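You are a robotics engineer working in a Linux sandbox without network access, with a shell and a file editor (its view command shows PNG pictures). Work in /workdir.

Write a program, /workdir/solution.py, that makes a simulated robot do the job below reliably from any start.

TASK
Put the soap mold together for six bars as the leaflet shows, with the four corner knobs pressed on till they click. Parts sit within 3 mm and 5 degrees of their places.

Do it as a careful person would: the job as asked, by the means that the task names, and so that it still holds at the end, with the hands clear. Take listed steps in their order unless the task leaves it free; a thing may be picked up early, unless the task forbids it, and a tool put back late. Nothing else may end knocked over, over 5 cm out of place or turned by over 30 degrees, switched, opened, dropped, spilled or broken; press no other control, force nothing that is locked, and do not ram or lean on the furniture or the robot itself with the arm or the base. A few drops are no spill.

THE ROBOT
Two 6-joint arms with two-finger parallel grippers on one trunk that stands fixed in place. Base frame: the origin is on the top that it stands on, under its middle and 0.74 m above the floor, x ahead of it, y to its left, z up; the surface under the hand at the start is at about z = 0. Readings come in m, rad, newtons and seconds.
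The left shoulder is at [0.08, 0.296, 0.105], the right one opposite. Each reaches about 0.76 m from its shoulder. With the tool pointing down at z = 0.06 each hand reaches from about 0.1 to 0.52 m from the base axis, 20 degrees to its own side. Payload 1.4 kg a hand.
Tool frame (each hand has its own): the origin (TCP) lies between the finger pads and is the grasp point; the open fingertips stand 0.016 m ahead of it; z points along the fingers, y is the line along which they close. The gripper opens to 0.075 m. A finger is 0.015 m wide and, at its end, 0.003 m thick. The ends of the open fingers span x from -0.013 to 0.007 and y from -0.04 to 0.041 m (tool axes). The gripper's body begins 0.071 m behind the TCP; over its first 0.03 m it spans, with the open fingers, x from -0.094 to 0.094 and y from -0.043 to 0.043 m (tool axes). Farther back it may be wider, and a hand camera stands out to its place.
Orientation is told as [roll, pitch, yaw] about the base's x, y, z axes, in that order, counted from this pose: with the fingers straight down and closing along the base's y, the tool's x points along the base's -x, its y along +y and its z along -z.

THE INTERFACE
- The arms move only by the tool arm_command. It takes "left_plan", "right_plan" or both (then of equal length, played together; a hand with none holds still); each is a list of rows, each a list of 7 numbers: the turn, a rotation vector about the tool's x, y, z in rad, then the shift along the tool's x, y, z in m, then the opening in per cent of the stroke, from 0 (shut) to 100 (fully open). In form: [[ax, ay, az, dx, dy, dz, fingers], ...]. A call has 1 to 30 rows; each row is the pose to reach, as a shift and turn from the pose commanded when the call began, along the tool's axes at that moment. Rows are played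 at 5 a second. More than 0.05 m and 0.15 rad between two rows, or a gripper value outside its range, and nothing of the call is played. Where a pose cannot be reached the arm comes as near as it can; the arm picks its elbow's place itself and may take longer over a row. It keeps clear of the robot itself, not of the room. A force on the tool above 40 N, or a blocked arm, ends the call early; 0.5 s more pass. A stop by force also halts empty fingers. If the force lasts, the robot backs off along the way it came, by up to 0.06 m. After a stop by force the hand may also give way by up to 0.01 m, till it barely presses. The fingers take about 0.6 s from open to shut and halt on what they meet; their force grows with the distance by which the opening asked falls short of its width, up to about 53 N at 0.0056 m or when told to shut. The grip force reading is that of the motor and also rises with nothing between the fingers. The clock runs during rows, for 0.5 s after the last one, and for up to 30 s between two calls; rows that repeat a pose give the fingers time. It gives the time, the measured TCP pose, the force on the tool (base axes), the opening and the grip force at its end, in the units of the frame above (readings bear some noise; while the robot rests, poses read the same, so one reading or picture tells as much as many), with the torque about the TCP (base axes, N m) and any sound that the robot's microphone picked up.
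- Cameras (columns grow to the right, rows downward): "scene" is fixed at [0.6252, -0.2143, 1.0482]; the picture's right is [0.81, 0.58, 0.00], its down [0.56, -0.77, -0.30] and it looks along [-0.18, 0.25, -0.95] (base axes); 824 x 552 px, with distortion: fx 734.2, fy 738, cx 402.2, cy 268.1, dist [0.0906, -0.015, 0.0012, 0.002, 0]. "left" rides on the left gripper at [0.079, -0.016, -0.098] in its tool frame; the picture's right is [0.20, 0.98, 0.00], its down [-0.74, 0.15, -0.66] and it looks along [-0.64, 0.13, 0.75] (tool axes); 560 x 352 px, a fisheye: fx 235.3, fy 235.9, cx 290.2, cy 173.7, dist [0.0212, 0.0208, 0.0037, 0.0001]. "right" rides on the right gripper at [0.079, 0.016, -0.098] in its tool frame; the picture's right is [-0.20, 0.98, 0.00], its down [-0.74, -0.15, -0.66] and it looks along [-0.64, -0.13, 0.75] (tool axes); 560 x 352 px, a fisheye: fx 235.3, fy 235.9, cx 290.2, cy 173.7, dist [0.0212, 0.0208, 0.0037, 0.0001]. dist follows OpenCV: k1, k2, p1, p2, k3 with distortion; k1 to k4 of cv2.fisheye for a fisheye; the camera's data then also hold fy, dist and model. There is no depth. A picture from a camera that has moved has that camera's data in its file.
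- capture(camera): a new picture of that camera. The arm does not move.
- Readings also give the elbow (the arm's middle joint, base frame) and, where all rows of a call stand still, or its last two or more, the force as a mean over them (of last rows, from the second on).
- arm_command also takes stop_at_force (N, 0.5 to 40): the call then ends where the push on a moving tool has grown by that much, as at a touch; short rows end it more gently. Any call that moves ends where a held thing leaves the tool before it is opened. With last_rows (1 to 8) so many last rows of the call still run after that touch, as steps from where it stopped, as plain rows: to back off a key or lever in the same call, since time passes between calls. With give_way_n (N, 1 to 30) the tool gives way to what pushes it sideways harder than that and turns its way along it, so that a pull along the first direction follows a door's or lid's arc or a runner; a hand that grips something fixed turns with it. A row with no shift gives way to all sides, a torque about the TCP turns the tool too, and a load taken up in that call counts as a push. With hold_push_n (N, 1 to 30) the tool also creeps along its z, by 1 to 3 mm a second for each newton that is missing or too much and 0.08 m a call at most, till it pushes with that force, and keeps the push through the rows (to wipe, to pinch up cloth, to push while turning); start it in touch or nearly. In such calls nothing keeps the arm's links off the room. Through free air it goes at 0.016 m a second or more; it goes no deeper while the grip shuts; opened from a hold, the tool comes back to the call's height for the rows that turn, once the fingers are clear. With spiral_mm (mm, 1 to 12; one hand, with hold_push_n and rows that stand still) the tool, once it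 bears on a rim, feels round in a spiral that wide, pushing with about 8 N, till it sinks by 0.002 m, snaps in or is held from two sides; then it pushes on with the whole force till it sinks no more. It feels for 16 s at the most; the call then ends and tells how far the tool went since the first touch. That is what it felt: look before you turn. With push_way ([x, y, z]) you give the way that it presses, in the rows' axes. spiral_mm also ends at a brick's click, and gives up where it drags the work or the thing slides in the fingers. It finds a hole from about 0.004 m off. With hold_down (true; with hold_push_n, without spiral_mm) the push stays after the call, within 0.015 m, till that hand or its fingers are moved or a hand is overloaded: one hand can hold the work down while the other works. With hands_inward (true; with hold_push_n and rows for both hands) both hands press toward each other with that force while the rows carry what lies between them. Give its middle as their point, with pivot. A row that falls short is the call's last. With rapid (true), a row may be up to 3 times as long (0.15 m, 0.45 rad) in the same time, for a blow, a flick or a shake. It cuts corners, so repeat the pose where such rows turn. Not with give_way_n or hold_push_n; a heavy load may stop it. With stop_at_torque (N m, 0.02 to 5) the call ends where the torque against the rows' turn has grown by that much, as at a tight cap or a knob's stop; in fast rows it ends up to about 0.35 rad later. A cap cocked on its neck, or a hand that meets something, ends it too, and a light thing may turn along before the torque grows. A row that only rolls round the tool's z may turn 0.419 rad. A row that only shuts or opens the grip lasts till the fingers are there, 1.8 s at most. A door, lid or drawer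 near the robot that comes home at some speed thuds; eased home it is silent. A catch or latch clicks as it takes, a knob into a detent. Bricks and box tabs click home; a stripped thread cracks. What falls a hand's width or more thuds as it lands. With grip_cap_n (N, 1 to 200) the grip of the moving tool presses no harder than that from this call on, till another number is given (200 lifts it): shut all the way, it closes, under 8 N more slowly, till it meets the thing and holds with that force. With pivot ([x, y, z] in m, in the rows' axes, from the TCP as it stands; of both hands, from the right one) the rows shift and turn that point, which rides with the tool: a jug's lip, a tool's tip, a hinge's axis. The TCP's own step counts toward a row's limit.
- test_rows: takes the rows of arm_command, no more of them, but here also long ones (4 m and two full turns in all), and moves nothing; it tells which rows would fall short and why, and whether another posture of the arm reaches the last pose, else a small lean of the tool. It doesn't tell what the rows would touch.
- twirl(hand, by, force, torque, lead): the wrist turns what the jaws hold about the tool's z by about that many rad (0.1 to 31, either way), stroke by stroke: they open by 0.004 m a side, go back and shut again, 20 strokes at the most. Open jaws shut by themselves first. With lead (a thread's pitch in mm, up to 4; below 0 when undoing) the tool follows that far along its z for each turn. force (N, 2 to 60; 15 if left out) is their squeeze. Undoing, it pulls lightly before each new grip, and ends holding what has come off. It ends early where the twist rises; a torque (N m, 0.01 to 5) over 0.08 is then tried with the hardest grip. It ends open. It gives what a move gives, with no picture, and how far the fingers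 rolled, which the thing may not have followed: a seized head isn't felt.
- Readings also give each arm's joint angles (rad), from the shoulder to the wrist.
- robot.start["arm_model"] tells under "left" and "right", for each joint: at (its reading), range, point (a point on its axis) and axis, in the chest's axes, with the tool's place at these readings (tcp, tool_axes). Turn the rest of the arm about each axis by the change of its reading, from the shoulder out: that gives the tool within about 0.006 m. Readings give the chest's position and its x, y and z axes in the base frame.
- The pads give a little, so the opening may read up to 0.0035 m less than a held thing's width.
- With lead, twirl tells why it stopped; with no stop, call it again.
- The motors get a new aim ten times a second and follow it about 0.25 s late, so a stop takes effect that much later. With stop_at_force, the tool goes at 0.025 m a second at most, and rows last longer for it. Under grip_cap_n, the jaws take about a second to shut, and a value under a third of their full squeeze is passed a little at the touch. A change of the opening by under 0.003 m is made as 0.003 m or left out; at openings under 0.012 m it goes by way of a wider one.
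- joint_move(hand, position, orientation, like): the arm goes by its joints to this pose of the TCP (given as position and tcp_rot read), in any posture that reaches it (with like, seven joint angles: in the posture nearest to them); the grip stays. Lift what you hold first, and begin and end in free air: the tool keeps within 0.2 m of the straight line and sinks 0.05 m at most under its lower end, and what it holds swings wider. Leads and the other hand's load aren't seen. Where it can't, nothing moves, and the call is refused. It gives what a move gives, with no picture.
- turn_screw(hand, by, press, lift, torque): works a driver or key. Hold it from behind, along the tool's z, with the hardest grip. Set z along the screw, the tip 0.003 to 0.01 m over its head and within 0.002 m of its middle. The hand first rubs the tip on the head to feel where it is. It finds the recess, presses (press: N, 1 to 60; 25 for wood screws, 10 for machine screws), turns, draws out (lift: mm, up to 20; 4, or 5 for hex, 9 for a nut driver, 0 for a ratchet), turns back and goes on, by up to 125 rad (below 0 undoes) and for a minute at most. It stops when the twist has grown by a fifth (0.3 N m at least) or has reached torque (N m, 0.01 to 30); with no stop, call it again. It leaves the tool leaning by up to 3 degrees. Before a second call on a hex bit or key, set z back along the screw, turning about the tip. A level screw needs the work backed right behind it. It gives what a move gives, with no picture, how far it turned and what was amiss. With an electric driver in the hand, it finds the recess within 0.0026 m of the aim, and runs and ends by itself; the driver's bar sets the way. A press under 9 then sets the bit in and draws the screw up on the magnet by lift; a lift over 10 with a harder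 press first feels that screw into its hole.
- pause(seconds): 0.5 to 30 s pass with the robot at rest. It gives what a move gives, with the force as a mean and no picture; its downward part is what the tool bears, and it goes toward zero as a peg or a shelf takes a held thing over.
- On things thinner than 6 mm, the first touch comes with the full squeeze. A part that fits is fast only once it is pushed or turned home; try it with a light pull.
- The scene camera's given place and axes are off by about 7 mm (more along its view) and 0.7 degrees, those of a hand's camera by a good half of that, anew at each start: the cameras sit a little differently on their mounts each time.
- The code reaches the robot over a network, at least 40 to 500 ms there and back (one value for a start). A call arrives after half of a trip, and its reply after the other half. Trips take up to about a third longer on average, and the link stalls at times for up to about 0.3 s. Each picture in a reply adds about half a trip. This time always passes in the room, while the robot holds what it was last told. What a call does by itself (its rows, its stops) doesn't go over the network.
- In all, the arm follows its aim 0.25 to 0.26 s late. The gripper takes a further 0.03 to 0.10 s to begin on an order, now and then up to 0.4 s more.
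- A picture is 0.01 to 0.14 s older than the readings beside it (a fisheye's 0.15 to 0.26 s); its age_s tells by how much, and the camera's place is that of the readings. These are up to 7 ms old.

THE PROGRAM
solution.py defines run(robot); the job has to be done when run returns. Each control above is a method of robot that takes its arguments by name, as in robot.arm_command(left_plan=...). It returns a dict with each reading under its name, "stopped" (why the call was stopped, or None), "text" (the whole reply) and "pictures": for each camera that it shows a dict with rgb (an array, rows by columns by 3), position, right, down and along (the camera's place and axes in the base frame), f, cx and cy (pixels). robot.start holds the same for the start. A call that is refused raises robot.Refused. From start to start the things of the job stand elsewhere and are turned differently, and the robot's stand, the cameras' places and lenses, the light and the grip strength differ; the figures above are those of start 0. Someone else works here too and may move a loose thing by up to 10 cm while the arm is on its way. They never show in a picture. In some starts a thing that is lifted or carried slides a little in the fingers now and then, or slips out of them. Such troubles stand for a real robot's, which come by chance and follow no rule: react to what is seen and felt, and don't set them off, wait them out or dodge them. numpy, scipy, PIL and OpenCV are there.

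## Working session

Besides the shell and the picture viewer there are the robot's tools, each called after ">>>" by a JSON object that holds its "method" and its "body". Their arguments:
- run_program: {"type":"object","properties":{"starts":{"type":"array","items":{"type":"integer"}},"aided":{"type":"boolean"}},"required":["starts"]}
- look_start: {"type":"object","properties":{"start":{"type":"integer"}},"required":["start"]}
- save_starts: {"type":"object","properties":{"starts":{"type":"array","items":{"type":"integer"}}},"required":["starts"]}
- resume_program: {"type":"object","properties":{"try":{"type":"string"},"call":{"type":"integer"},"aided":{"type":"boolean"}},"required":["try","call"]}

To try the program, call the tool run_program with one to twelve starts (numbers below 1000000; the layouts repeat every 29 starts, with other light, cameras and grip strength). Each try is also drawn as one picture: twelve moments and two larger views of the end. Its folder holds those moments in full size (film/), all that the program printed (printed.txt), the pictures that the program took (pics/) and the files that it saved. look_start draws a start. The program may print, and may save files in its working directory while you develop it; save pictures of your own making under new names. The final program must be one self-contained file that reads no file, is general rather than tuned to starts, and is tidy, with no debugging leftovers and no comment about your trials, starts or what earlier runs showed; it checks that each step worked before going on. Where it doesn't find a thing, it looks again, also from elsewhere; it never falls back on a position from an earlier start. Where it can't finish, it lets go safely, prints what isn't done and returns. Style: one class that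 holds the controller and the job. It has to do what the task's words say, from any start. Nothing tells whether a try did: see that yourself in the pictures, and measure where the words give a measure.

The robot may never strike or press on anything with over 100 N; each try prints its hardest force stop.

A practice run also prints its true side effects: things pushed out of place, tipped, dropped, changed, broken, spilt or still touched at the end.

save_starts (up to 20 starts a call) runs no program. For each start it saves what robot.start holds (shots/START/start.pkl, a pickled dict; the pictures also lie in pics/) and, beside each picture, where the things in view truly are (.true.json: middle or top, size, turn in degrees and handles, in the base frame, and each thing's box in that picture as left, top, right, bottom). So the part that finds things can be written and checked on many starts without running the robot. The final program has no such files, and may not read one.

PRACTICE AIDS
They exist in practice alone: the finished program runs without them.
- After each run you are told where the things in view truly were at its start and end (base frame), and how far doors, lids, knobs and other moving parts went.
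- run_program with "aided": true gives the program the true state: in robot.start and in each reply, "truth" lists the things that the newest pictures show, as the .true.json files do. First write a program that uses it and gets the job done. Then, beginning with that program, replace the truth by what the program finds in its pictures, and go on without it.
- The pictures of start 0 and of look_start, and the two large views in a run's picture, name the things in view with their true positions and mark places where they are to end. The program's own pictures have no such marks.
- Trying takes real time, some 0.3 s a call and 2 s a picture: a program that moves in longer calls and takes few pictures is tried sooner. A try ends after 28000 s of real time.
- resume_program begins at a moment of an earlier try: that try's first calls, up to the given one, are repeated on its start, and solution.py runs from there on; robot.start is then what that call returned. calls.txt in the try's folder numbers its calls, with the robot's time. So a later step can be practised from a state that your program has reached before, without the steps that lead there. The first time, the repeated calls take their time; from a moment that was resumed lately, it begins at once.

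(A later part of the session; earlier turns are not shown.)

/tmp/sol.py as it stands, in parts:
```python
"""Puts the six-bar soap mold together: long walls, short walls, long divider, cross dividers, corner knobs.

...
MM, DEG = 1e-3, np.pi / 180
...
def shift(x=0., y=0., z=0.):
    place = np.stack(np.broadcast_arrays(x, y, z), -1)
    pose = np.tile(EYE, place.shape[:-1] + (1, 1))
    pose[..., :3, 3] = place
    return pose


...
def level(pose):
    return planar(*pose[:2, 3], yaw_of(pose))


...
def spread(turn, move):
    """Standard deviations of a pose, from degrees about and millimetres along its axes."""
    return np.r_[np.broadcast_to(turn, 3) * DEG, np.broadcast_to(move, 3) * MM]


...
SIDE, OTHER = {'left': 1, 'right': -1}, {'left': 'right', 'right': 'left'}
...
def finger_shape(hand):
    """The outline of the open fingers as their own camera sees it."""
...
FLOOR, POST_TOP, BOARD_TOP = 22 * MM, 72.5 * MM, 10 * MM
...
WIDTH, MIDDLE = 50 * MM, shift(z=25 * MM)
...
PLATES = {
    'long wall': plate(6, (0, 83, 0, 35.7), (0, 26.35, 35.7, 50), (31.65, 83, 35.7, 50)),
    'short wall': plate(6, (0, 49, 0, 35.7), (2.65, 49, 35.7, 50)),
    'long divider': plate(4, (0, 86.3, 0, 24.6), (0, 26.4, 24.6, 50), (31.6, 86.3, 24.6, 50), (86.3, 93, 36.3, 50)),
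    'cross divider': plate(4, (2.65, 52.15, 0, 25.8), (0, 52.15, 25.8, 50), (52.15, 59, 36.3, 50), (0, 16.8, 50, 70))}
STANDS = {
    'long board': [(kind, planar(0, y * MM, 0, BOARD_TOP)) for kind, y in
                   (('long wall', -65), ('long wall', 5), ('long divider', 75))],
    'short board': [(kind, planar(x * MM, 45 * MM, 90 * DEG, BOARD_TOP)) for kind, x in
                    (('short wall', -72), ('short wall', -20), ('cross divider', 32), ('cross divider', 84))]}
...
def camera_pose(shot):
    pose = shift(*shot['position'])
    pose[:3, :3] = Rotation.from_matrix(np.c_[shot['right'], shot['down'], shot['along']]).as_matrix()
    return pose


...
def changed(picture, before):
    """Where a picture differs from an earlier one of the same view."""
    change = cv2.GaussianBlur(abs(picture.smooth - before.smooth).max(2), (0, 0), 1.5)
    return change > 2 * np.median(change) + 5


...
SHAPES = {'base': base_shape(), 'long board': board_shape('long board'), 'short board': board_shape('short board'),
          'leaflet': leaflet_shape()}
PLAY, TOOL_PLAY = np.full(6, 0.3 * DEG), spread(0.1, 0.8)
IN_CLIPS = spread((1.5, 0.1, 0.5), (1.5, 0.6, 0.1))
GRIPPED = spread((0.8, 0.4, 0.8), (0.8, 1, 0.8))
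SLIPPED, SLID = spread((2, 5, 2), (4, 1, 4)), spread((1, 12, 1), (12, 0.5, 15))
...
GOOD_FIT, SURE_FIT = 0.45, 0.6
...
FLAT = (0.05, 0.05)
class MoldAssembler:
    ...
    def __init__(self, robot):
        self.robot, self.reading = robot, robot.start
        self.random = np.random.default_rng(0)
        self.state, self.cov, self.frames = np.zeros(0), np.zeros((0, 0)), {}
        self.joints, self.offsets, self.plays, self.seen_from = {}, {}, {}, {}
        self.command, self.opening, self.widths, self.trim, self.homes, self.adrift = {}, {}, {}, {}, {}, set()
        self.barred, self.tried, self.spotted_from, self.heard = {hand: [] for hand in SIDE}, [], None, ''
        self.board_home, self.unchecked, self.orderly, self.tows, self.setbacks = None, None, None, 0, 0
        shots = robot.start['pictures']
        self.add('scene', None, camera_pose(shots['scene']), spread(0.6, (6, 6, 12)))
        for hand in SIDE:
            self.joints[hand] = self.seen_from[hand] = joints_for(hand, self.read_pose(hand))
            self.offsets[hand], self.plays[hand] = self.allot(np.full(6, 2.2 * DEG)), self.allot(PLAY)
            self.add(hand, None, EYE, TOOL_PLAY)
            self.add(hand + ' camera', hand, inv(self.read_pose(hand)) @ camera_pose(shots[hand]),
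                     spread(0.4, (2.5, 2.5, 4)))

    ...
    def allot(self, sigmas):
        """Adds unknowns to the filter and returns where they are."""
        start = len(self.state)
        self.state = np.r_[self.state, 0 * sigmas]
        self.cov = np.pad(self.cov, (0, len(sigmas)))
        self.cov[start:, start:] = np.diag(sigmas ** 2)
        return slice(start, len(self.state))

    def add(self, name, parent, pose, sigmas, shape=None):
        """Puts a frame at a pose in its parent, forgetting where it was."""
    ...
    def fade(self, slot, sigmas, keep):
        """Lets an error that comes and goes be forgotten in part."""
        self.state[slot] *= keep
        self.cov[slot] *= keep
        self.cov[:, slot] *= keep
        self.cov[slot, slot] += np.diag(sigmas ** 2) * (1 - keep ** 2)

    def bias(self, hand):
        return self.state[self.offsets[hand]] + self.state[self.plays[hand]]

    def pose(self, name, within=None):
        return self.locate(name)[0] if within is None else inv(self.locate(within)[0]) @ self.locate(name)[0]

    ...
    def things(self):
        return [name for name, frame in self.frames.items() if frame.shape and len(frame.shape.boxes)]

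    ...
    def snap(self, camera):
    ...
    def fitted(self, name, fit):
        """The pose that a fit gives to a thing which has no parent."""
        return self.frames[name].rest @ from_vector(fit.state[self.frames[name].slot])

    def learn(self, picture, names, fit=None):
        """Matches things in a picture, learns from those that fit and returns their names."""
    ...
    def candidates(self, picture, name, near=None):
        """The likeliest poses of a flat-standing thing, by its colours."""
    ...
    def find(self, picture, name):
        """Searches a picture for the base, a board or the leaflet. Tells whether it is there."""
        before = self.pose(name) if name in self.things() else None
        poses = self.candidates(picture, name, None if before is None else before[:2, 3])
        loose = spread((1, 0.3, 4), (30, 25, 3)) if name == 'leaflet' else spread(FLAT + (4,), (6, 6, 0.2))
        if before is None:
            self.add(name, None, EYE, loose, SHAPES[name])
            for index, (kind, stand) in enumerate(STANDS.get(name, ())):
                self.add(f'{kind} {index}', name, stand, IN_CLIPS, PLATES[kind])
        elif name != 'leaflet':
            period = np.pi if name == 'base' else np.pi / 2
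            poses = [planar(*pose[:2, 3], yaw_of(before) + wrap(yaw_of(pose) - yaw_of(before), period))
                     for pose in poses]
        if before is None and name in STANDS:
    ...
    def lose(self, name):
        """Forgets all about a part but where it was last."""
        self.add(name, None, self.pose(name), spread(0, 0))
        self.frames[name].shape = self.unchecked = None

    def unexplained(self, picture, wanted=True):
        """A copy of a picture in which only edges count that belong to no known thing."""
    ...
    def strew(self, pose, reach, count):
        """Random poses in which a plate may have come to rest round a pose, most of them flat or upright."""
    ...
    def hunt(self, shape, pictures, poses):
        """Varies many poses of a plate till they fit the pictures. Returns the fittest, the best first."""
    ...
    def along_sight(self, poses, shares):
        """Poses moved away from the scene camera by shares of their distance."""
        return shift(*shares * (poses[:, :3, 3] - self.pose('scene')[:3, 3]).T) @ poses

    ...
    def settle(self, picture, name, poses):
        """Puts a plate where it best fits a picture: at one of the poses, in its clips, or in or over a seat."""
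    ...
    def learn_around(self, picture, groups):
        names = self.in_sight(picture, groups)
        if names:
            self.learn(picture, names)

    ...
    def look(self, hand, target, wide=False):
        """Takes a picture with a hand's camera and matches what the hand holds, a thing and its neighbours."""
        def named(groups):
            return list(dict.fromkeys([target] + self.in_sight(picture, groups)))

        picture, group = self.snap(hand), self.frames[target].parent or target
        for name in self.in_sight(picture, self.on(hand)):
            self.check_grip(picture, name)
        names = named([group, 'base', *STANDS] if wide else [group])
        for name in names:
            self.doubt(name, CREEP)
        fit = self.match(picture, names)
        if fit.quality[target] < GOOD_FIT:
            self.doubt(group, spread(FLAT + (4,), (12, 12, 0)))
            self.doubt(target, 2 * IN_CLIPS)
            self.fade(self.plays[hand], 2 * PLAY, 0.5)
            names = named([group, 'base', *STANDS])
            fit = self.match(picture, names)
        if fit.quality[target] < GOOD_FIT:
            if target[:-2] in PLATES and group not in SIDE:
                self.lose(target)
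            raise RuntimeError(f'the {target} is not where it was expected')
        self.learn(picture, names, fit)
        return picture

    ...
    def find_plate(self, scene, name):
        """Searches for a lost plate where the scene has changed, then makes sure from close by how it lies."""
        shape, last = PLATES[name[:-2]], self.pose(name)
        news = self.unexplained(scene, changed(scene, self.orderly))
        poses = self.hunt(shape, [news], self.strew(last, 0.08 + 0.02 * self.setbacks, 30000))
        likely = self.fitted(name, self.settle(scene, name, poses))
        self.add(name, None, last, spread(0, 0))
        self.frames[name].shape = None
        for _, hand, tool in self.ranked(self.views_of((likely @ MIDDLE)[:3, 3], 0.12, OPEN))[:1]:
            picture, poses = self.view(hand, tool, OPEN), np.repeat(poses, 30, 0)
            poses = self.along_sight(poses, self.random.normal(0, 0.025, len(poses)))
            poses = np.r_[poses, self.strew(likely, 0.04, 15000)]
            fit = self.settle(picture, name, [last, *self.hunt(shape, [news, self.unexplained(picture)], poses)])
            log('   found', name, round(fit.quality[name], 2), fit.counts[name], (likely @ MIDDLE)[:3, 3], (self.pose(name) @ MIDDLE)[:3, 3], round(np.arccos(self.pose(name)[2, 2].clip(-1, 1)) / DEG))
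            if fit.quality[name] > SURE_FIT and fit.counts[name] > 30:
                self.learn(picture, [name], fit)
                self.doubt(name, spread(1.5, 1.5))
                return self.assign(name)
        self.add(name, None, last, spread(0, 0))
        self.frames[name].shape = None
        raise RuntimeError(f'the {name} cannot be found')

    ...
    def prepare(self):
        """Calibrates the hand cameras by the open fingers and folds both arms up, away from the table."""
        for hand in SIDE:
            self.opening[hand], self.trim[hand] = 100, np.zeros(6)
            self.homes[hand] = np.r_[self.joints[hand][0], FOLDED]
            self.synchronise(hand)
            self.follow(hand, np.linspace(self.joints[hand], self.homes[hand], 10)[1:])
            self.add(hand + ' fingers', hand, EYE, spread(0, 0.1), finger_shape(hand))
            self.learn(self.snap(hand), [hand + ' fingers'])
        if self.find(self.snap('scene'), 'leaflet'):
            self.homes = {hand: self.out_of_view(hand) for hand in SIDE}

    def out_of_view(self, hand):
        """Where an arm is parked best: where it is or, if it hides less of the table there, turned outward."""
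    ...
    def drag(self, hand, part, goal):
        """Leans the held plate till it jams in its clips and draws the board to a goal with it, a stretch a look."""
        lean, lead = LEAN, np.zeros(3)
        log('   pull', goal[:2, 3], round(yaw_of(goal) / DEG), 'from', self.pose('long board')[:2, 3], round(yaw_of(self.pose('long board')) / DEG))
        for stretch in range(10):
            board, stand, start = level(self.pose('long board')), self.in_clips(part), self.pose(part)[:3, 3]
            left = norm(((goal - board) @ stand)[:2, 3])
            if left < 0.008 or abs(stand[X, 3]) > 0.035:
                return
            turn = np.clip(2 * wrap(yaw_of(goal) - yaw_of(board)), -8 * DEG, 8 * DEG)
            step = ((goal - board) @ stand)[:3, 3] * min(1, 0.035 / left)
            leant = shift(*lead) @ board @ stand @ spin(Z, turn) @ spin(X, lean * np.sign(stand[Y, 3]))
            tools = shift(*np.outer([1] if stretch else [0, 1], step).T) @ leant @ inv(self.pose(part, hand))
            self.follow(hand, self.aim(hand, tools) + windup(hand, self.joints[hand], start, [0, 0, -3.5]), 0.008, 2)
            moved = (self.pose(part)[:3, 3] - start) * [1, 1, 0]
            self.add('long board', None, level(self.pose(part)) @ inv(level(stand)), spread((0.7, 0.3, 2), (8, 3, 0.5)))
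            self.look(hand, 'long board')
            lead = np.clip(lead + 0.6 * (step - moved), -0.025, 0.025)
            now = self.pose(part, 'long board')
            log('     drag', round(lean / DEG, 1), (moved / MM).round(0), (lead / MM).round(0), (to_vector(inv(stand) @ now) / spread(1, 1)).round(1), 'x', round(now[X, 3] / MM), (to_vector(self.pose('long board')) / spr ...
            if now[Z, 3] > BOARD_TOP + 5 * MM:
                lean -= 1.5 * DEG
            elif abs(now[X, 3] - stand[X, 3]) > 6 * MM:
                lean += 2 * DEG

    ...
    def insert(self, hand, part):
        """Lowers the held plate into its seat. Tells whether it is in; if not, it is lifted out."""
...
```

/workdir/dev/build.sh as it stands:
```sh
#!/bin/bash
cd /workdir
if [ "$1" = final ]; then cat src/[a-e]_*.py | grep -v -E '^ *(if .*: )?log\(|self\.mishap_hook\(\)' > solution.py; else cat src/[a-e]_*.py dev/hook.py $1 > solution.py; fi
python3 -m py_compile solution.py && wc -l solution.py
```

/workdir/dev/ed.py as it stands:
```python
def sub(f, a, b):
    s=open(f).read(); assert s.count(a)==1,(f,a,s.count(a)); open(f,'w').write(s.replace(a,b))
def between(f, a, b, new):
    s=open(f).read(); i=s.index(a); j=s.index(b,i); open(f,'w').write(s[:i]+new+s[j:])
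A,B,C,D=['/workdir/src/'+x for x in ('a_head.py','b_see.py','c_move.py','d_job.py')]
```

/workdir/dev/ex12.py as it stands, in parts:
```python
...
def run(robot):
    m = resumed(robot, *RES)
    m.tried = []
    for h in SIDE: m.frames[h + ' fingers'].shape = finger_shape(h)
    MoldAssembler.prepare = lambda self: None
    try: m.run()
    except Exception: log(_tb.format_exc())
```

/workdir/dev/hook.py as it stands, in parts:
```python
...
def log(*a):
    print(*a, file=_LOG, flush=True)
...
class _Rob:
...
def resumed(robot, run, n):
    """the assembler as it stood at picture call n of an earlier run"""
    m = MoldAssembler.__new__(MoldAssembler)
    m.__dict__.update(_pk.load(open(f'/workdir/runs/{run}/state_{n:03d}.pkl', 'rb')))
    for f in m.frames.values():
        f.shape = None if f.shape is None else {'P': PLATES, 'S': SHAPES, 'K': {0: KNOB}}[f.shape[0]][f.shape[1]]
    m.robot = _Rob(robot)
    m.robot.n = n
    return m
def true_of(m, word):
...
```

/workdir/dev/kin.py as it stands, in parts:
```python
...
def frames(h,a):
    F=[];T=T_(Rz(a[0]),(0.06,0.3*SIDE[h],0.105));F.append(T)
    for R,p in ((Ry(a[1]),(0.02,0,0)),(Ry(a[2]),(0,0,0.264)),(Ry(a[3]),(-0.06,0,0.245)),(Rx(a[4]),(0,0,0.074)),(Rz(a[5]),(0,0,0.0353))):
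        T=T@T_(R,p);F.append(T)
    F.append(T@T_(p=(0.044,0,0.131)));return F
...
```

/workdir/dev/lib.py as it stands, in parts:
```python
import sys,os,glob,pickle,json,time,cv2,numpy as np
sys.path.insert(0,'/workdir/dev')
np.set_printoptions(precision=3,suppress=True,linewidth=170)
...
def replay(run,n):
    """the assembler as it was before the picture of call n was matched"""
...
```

```bash
cd /workdir/dev; python3 - <<'EOF'
from ed import *
sub(A,"PLAY, TOOL_PLAY = np.full(6, 0.3 * DEG), spread(0.1, 0.8)\n",
"""VAGUE = dict.fromkeys(SHAPES, spread((0.05, 0.05, 4), (6, 6, 0.2))) | {'leaflet': spread((1, 0.3, 4), (30, 25, 3))}
SCENE_ERROR, JOINT_ERROR = spread(0.6, (6, 6, 12)), np.full(6, 2.2 * DEG)
PLAY, TOOL_PLAY = np.full(6, 0.3 * DEG), spread(0.1, 0.8)
""")
sub(B,"camera_pose(shots['scene']), spread(0.6, (6, 6, 12)))","camera_pose(shots['scene']), SCENE_ERROR)")
sub(B,"self.allot(np.full(6, 2.2 * DEG))","self.allot(JOINT_ERROR)")
sub(B,"""        self.board_home, self.unchecked, self.orderly, self.tows, self.setbacks = None, None, None, 0, 0
""","""        self.board_home = self.unchecked = self.orderly = None
        self.tows = self.setbacks = self.misses = 0
""")
sub(B,"""    def bias(self, hand):
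""","""    def unlearn(self):
        \"\"\"Forgets how the scene camera and the arms err, in case a false match has gone into that.\"\"\"
        self.fade(self.frames['scene'].slot, SCENE_ERROR, 0)
        for hand in SIDE:
            self.fade(self.offsets[hand], JOINT_ERROR, 0)
        for name in set(SHAPES) & set(self.things()):
            self.add(name, None, level(self.pose(name)), VAGUE[name])

    def bias(self, hand):
""")
sub(B,"""        poses = self.candidates(picture, name, None if before is None else before[:2, 3])
        loose = spread((1, 0.3, 4), (30, 25, 3)) if name == 'leaflet' else spread(FLAT + (4,), (6, 6, 0.2))
""","""        poses, loose = self.candidates(picture, name, None if before is None else before[:2, 3]), VAGUE[name]
""")
sub(C,"""        if fit.quality[target] < GOOD_FIT:
            if target[:-2] in PLATES and group not in SIDE:
                self.lose(target)
            raise RuntimeError(f'the {target} is not where it was expected')
        self.learn(picture, names, fit)
""","""        if fit.quality[target] < GOOD_FIT:
            self.misses += 1
            if self.misses % 3 == 0:
                self.unlearn()
            if target[:-2] in PLATES and group not in SIDE:
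                self.lose(target)
            raise RuntimeError(f'the {target} is not where it was expected')
        self.misses = 0
        self.learn(picture, names, fit)
""")
sub(C,"""            self.homes = {hand: self.out_of_view(hand) for hand in SIDE}
""","""            self.homes = {hand: self.out_of_view(hand) for hand in SIDE}
            self.unlearn()  # the leaflet's printed frame is too like its outline to calibrate a camera by
""")
sub(C,"""        \"\"\"Searches for a lost plate where the scene has changed, then makes sure from close by how it lies.\"\"\"
""","""        \"\"\"Searches for a lost plate where the scene has changed, or else all round, then looks at it from close by.\"\"\"
""")
sub(C,"news = self.unexplained(scene, changed(scene, self.orderly))","news = self.unexplained(scene, self.setbacks in (2, 4, 6) or changed(scene, self.orderly))")
sub(D,"""            now = self.pose(part, 'long board')
""","""            now = self.pose(part, 'long board')
            if now[Z, 3] < BOARD_TOP - 2 * MM:  # it cannot be in the board, so it has slid up in the fingers
                self.add(part, hand, inv(self.pose(hand)) @ shift(z=BOARD_TOP - now[Z, 3]) @ self.pose(part), SLIPPED)
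""")
EOF
python3 --version; export OMP_NUM_THREADS=1 OPENBLAS_NUM_THREADS=1; cat > /tmp/q2.py <<'EOF'
import sys; sys.path.insert(0,'/workdir/dev')
from lib import *
run='037_start439'
m,scene,_=replay(run,227)
m2,pic,_=replay(run,229)
m.misses=m2.misses=0
name='long divider 2'; shape=PLATES['long divider']; last=m.pose(name)
print(last[:3,3])
for seed in range(3):
    m.random=np.random.default_rng(seed); t=time.time()
    m.add(name,None,last,spread(0,0)); m.frames[name].shape=None
    news=m.unexplained(scene,True)
    poses=m.hunt(shape,[news],m.strew(last,0.12,30000))
    likely=m.fitted(name,m.settle(scene,name,poses))
    print((likely@MIDDLE)[:3,3],np.arccos(likely[2,2])/DEG,time.time()-t)
    m2.add(name,None,last,spread(0,0)); m2.frames[name].shape=None
    m2.learn_around(pic,['base',*STANDS])
    poses=np.repeat(poses,30,0); poses=m2.along_sight(poses,m2.random.normal(0,0.025,len(poses)))
    poses=np.r_[poses,m2.strew(likely,0.04,15000)]
    fit=m2.settle(pic,name,[last,*m2.hunt(shape,[news,m2.unexplained(pic)],poses)])
    p=m2.fitted(name,fit)
    print('  ->',fit.quality[name],fit.counts[name],(p@MIDDLE)[:3,3],np.arccos(p[2,2])/DEG,time.time()-t)
EOF
python3 /tmp/q2.py
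```

```text
Python 3.13.15
[0.614 0.144 0.01 ]
[0.592 0.113 0.03 ] 116.08661626266897 3.3197245597839355
  -> 0.7933331727695215 88 [0.588 0.117 0.021] 107.69280255394968 6.592228651046753
[0.59  0.115 0.025] 105.69954141433816 2.6348211765289307
  -> 0.7919186228294837 88 [0.588 0.117 0.021] 107.82073539738745 5.479761123657227
[0.593 0.112 0.031] 104.89490352554958 2.6403868198394775
  -> 0.7955853050533352 88 [0.588 0.118 0.021] 107.69231413324123 5.603626489639282
```

```bash
cd /workdir; cat > dev/exr.py <<'EOF'
def run(robot):
    m = resumed(robot, '037_start439', 227)
    m.misses = 1
    m.orderly = m.snap('scene')
    try:
        m.run()
    except BaseException:
        log(_tb.format_exc())
        print(_tb.format_exc().split('\n')[-2])
    log('clock', m.reading['clock'], 'cpu', _time.process_time())
EOF
dev/build.sh dev/exr.py; sed -n 222,230p runs/037_start439/calls.txt | cut -c1-150
```

```text
2351 solution.py
222 467.0 s arm_command
223 468.2 s arm_command
224 468.5 s test_rows
225 471.0 s arm_command
226 476.5 s arm_command
227 476.8 s capture
228 487.0 s arm_command
229 487.3 s capture
230 492.2 s capture
```

>>> {"method": "resume_program", "body": {"try": "037_start439", "call": 227}}

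```text
start 439: the program ran to its end; ended at 651 s after 59 calls; force stops 0; side effects: none; picture: runs/038_start439/film.png
truly, at the start (base frame, m): soap mold base middle [0.539, 0.015, 0.042], turned -109.0 degrees; long mold wall middle [0.775, 0.028, 0.035], turned 0.0 degrees; short mold wall middle [0.153, 0.138, 0.035], turned 90.0 degrees; cross divider middle [0.257, 0.138, 0.045], turned 90.0 degrees; long mold wall middle [0.775, 0.098, 0.035], turned 0.0 degrees; short mold wall middle [0.205, 0.138, 0.035], turned 90.0 degrees; cross divider middle [0.309, 0.138, 0.045], turned 90.0 degrees; long divider middle [0.775, 0.168, 0.035], turned 0.0 degrees; corner knob middle [0.347, 0.076, 0.016], turned -94.0 degrees; corner knob middle [0.35, 0.172, 0.014], turned 63.0 degrees; corner knob middle [0.203, 0.035, 0.019], turned -15.0 degrees; corner knob middle [0.103, 0.157, 0.015], turned -118.0 degrees; soap mold leaflet middle [0.455, 0.338, 0.133], turned -2.0 degrees; parts board middle [0.225, 0.093, 0.012], turned 0.0 degrees; parts board middle [0.775, 0.093, 0.012], turned 0.0 degrees
truly, at the end (base frame, m): soap mold base middle [0.391, -0.18, 0.042], turned -35.0 degrees; long mold wall middle [0.359, -0.226, 0.047], turned -35.0 degrees; short mold wall middle [0.317, -0.129, 0.047], turned 56.0 degrees; cross divider middle [0.245, 0.127, 0.045], turned 83.0 degrees; long mold wall middle [0.422, -0.134, 0.047], turned -35.0 degrees; short mold wall middle [0.465, -0.232, 0.047], turned 56.0 degrees; cross divider middle [0.296, 0.122, 0.045], turned 83.0 degrees; long divider middle [0.584, 0.112, 0.019], turned -5.0 degrees; corner knob middle [0.347, 0.068, 0.009], turned -83.0 degrees; corner knob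 middle [0.349, 0.168, 0.013], turned 69.0 degrees; corner knob middle [0.18, 0.031, 0.019], turned -22.0 degrees; corner knob middle [0.089, 0.161, 0.014], turned -98.0 degrees; parts board middle [0.207, 0.086, 0.012], turned -8.0 degrees; soap mold leaflet middle [0.455, 0.338, 0.133], turned -2.0 degrees
SystemError: too many mishaps
```

```bash
cd /workdir; cut -c1-200 runs/038_start439/log.txt | head -70
```

```text
> survey #228 t=476 []
  #229 t=476 scene: base=0.71/343 long_wall_0=0.92/80 long_wall_1=0.92/77 short_wall_0=0.89/54 short_wall_1=0.89/61
  #229 t=476 scene: long_board=0.84/391
  #229 t=476 scene: short_board=0.83/267 cross_divider_2=0.87/73 cross_divider_3=0.85/78
  #229 t=476 scene: leaflet=0.99/204
> find_plate #229 t=476 ['long divider 2']
  #231 t=490 left camera: base=0.71/75 long_board=0.78/331
!! mishap 'NoneType' object has no attribute 'points'
  File "solution.py", line 1021, in unexplained  File "solution.py", line 723, in outline
> withdraw #233 t=490 ['left']
> withdraw #233 t=490 ['right']
> survey #233 t=490 []
  #235 t=497 scene: base=0.71/344 long_wall_0=0.91/80 long_wall_1=0.92/77 short_wall_0=0.89/54 short_wall_1=0.90/61
  #235 t=497 scene: long_board=0.83/392
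  #235 t=497 scene: short_board=0.82/267 cross_divider_2=0.87/73 cross_divider_3=0.86/78
  #235 t=497 scene: leaflet=0.99/204
> find_plate #235 t=497 ['long divider 2']
  #237 t=510 left camera: long_board=0.76/295
!! mishap 'NoneType' object has no attribute 'points'
  File "solution.py", line 1021, in unexplained  File "solution.py", line 723, in outline
> withdraw #239 t=510 ['left']
> withdraw #239 t=510 ['right']
> survey #239 t=510 []
  #241 t=517 scene: base=0.72/345 long_wall_0=0.92/80 long_wall_1=0.92/77 short_wall_0=0.89/54 short_wall_1=0.90/61
  #241 t=517 scene: long_board=0.83/392
  #241 t=517 scene: short_board=0.83/268 cross_divider_2=0.87/73 cross_divider_3=0.85/78
  #241 t=517 scene: leaflet=0.99/204
> find_plate #241 t=517 ['long divider 2']
  #243 t=530 left camera: long_board=0.77/293
!! mishap 'NoneType' object has no attribute 'points'
  File "solution.py", line 1021, in unexplained  File "solution.py", line 723, in outline
> withdraw #245 t=530 ['left']
> withdraw #245 t=530 ['right']
> survey #245 t=530 []
  #247 t=537 scene: base=0.72/345 long_wall_0=0.92/80 long_wall_1=0.92/77 short_wall_0=0.89/54 short_wall_1=0.90/61
  #247 t=537 scene: long_board=0.83/392
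  #247 t=537 scene: short_board=0.83/268 cross_divider_2=0.87/73 cross_divider_3=0.87/78
  #247 t=537 scene: leaflet=0.99/204
> find_plate #247 t=537 ['long divider 2']
  #249 t=549 left camera: base=0.64/99 long_board=0.78/346
!! mishap 'NoneType' object has no attribute 'points'
  File "solution.py", line 1021, in unexplained  File "solution.py", line 723, in outline
> withdraw #251 t=549 ['left']
> withdraw #251 t=549 ['right']
> survey #251 t=549 []
  #253 t=556 scene: base=0.71/345 long_wall_0=0.92/80 long_wall_1=0.92/77 short_wall_0=0.89/54 short_wall_1=0.90/61
  #253 t=556 scene: long_board=0.84/392
  #253 t=556 scene: short_board=0.83/267 cross_divider_2=0.87/72 cross_divider_3=0.87/78
  #253 t=556 scene: leaflet=0.99/204
> find_plate #253 t=556 ['long divider 2']
  #255 t=567 left camera: base=0.72/82 short_wall_0=0.78/30 long_board=0.75/213 short_board=0.77/334 cross_divider_2=0.80/116 cross_divider_3=0.79/97
!! mishap 'NoneType' object has no attribute 'points'
  File "solution.py", line 1021, in unexplained  File "solution.py", line 723, in outline
> withdraw #257 t=567 ['left']
> withdraw #257 t=567 ['right']
> survey #257 t=567 []
  #259 t=574 scene: base=0.71/346 long_wall_0=0.93/80 long_wall_1=0.92/77 short_wall_0=0.89/54 short_wall_1=0.90/61
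  #259 t=574 scene: long_board=0.83/392
  #259 t=574 scene: short_board=0.82/268 cross_divider_2=0.87/73 cross_divider_3=0.86/78
  #259 t=574 scene: leaflet=0.99/204
> find_plate #259 t=574 ['long divider 2']
  #261 t=585 left camera: base=0.66/96 long_board=0.76/308
!! mishap 'NoneType' object has no attribute 'points'
  File "solution.py", line 1021, in unexplained  File "solution.py", line 723, in outline
> withdraw #263 t=585 ['left']
> withdraw #263 t=585 ['right']
> survey #263 t=585 []
  #265 t=592 scene: base=0.72/346 long_wall_0=0.93/80 long_wall_1=0.92/77 short_wall_0=0.89/54 short_wall_1=0.90/61
  #265 t=592 scene: long_board=0.83/392
  #265 t=592 scene: short_board=0.83/266 cross_divider_2=0.87/72 cross_divider_3=0.87/78
```

```bash
cd /workdir; python3 - <<'EOF'
s=open('dev/hook.py').read()
s=s.replace("    m.robot = _Rob(robot)\n    m.robot.n = n\n","    for h in SIDE: m.frames[h + ' fingers'].shape = finger_shape(h)\n    m.robot = _Rob(robot)\n    m.robot.n = n\n")
open('dev/hook.py','w').write(s)
EOF
dev/build.sh dev/exr.py
```

```text
2352 solution.py
```

>>> {"method": "resume_program", "body": {"try": "037_start439", "call": 227}}

```text
start 439: the program ran to its end; ended at 1252 s after 348 calls; force stops 0; side effects: none; picture: runs/039_start439/film.png
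truly, at the start (base frame, m): soap mold base middle [0.539, 0.015, 0.042], turned -109.0 degrees; long mold wall middle [0.775, 0.028, 0.035], turned 0.0 degrees; short mold wall middle [0.153, 0.138, 0.035], turned 90.0 degrees; cross divider middle [0.257, 0.138, 0.045], turned 90.0 degrees; long mold wall middle [0.775, 0.098, 0.035], turned 0.0 degrees; short mold wall middle [0.205, 0.138, 0.035], turned 90.0 degrees; cross divider middle [0.309, 0.138, 0.045], turned 90.0 degrees; long divider middle [0.775, 0.168, 0.035], turned 0.0 degrees; corner knob middle [0.347, 0.076, 0.016], turned -94.0 degrees; corner knob middle [0.35, 0.172, 0.014], turned 63.0 degrees; corner knob middle [0.203, 0.035, 0.019], turned -15.0 degrees; corner knob middle [0.103, 0.157, 0.015], turned -118.0 degrees; soap mold leaflet middle [0.455, 0.338, 0.133], turned -2.0 degrees; parts board middle [0.225, 0.093, 0.012], turned 0.0 degrees; parts board middle [0.775, 0.093, 0.012], turned 0.0 degrees
truly, at the end (base frame, m): soap mold base middle [0.391, -0.18, 0.042], turned -35.0 degrees; long mold wall middle [0.359, -0.226, 0.047], turned -35.0 degrees; short mold wall middle [0.317, -0.129, 0.047], turned 56.0 degrees; cross divider middle [0.366, -0.164, 0.057], turned 55.0 degrees; long mold wall middle [0.422, -0.134, 0.047], turned -35.0 degrees; short mold wall middle [0.465, -0.232, 0.047], turned 56.0 degrees; cross divider middle [0.415, -0.197, 0.057], turned 55.0 degrees; long divider middle [0.39, -0.18, 0.047], turned 145.0 degrees; corner knob middle [0.285, -0.175, 0.081], turned -114.0 degrees; corner knob middle [0.433, -0.277, 0.081], turned -81.0 degrees; corner knob middle [0.349, -0.083, 0.081], turned -52.0 degrees; corner knob middle [0.497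, -0.185, 0.081], turned -174.0 degrees; soap mold leaflet middle [0.455, 0.338, 0.133], turned -2.0 degrees; parts board middle [0.207, 0.086, 0.012], turned -8.0 degrees
The mold is put together.
```

```bash
cd /workdir; grep -E "^!!|^> (find_plate|fit_plate|hand_over|set_aside|insert|tow)|found|pick" runs/039_start439/log.txt | cut -c1-200; dev/build.sh; python3 -c "print([(s, s%29) for s in (455,439,464,465,466,467,468,469,470,471,472,473)])"
```

```text
> find_plate #229 t=476 ['long divider 2']
   found long divider 2 0 0 [0.607 0.149 0.037] [ 0.396 -0.177  0.047] 0
!! mishap the long divider 2 cannot be found
> find_plate #235 t=500 ['long divider 2']
   found long divider 2 0 0 [0.607 0.149 0.037] [ 0.396 -0.177  0.047] 0
!! mishap the long divider 2 cannot be found
> find_plate #241 t=525 ['long divider 2']
   found long divider 2 0.86 83 [0.607 0.149 0.037] [0.594 0.113 0.016] 103
!! mishap no hand gets at the long divider 2
> find_plate #247 t=550 ['long divider 2']
   found long divider 2 0.88 133 [0.589 0.116 0.023] [0.589 0.116 0.024] 109
   pick left [[0.906, 0.0, -0.423, 0.073], [0.423, 0.0, 0.906, -0.012], [0.0, -1.0, 0.0, 0.025]]
> fit_plate #249 t=561 ['left', 'long divider 2', 0.066]
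> hand_over #262 t=585 ['left', 'long divider 2']
> insert #279 t=632 ['right', 'long divider 2']
> fit_plate #299 t=668 ['right', 'cross divider 2', 0.034]
> insert #310 t=691 ['right', 'cross divider 2']
> fit_plate #329 t=727 ['right', 'cross divider 3', 0.034]
> insert #340 t=749 ['right', 'cross divider 3']
!! mishap the right hand does not get at the knob 0
!! mishap the left hand cannot reach its goal
2342 solution.py
[(455, 20), (439, 4), (464, 0), (465, 1), (466, 2), (467, 3), (468, 4), (469, 5), (470, 6), (471, 7), (472, 8), (473, 9)]
```

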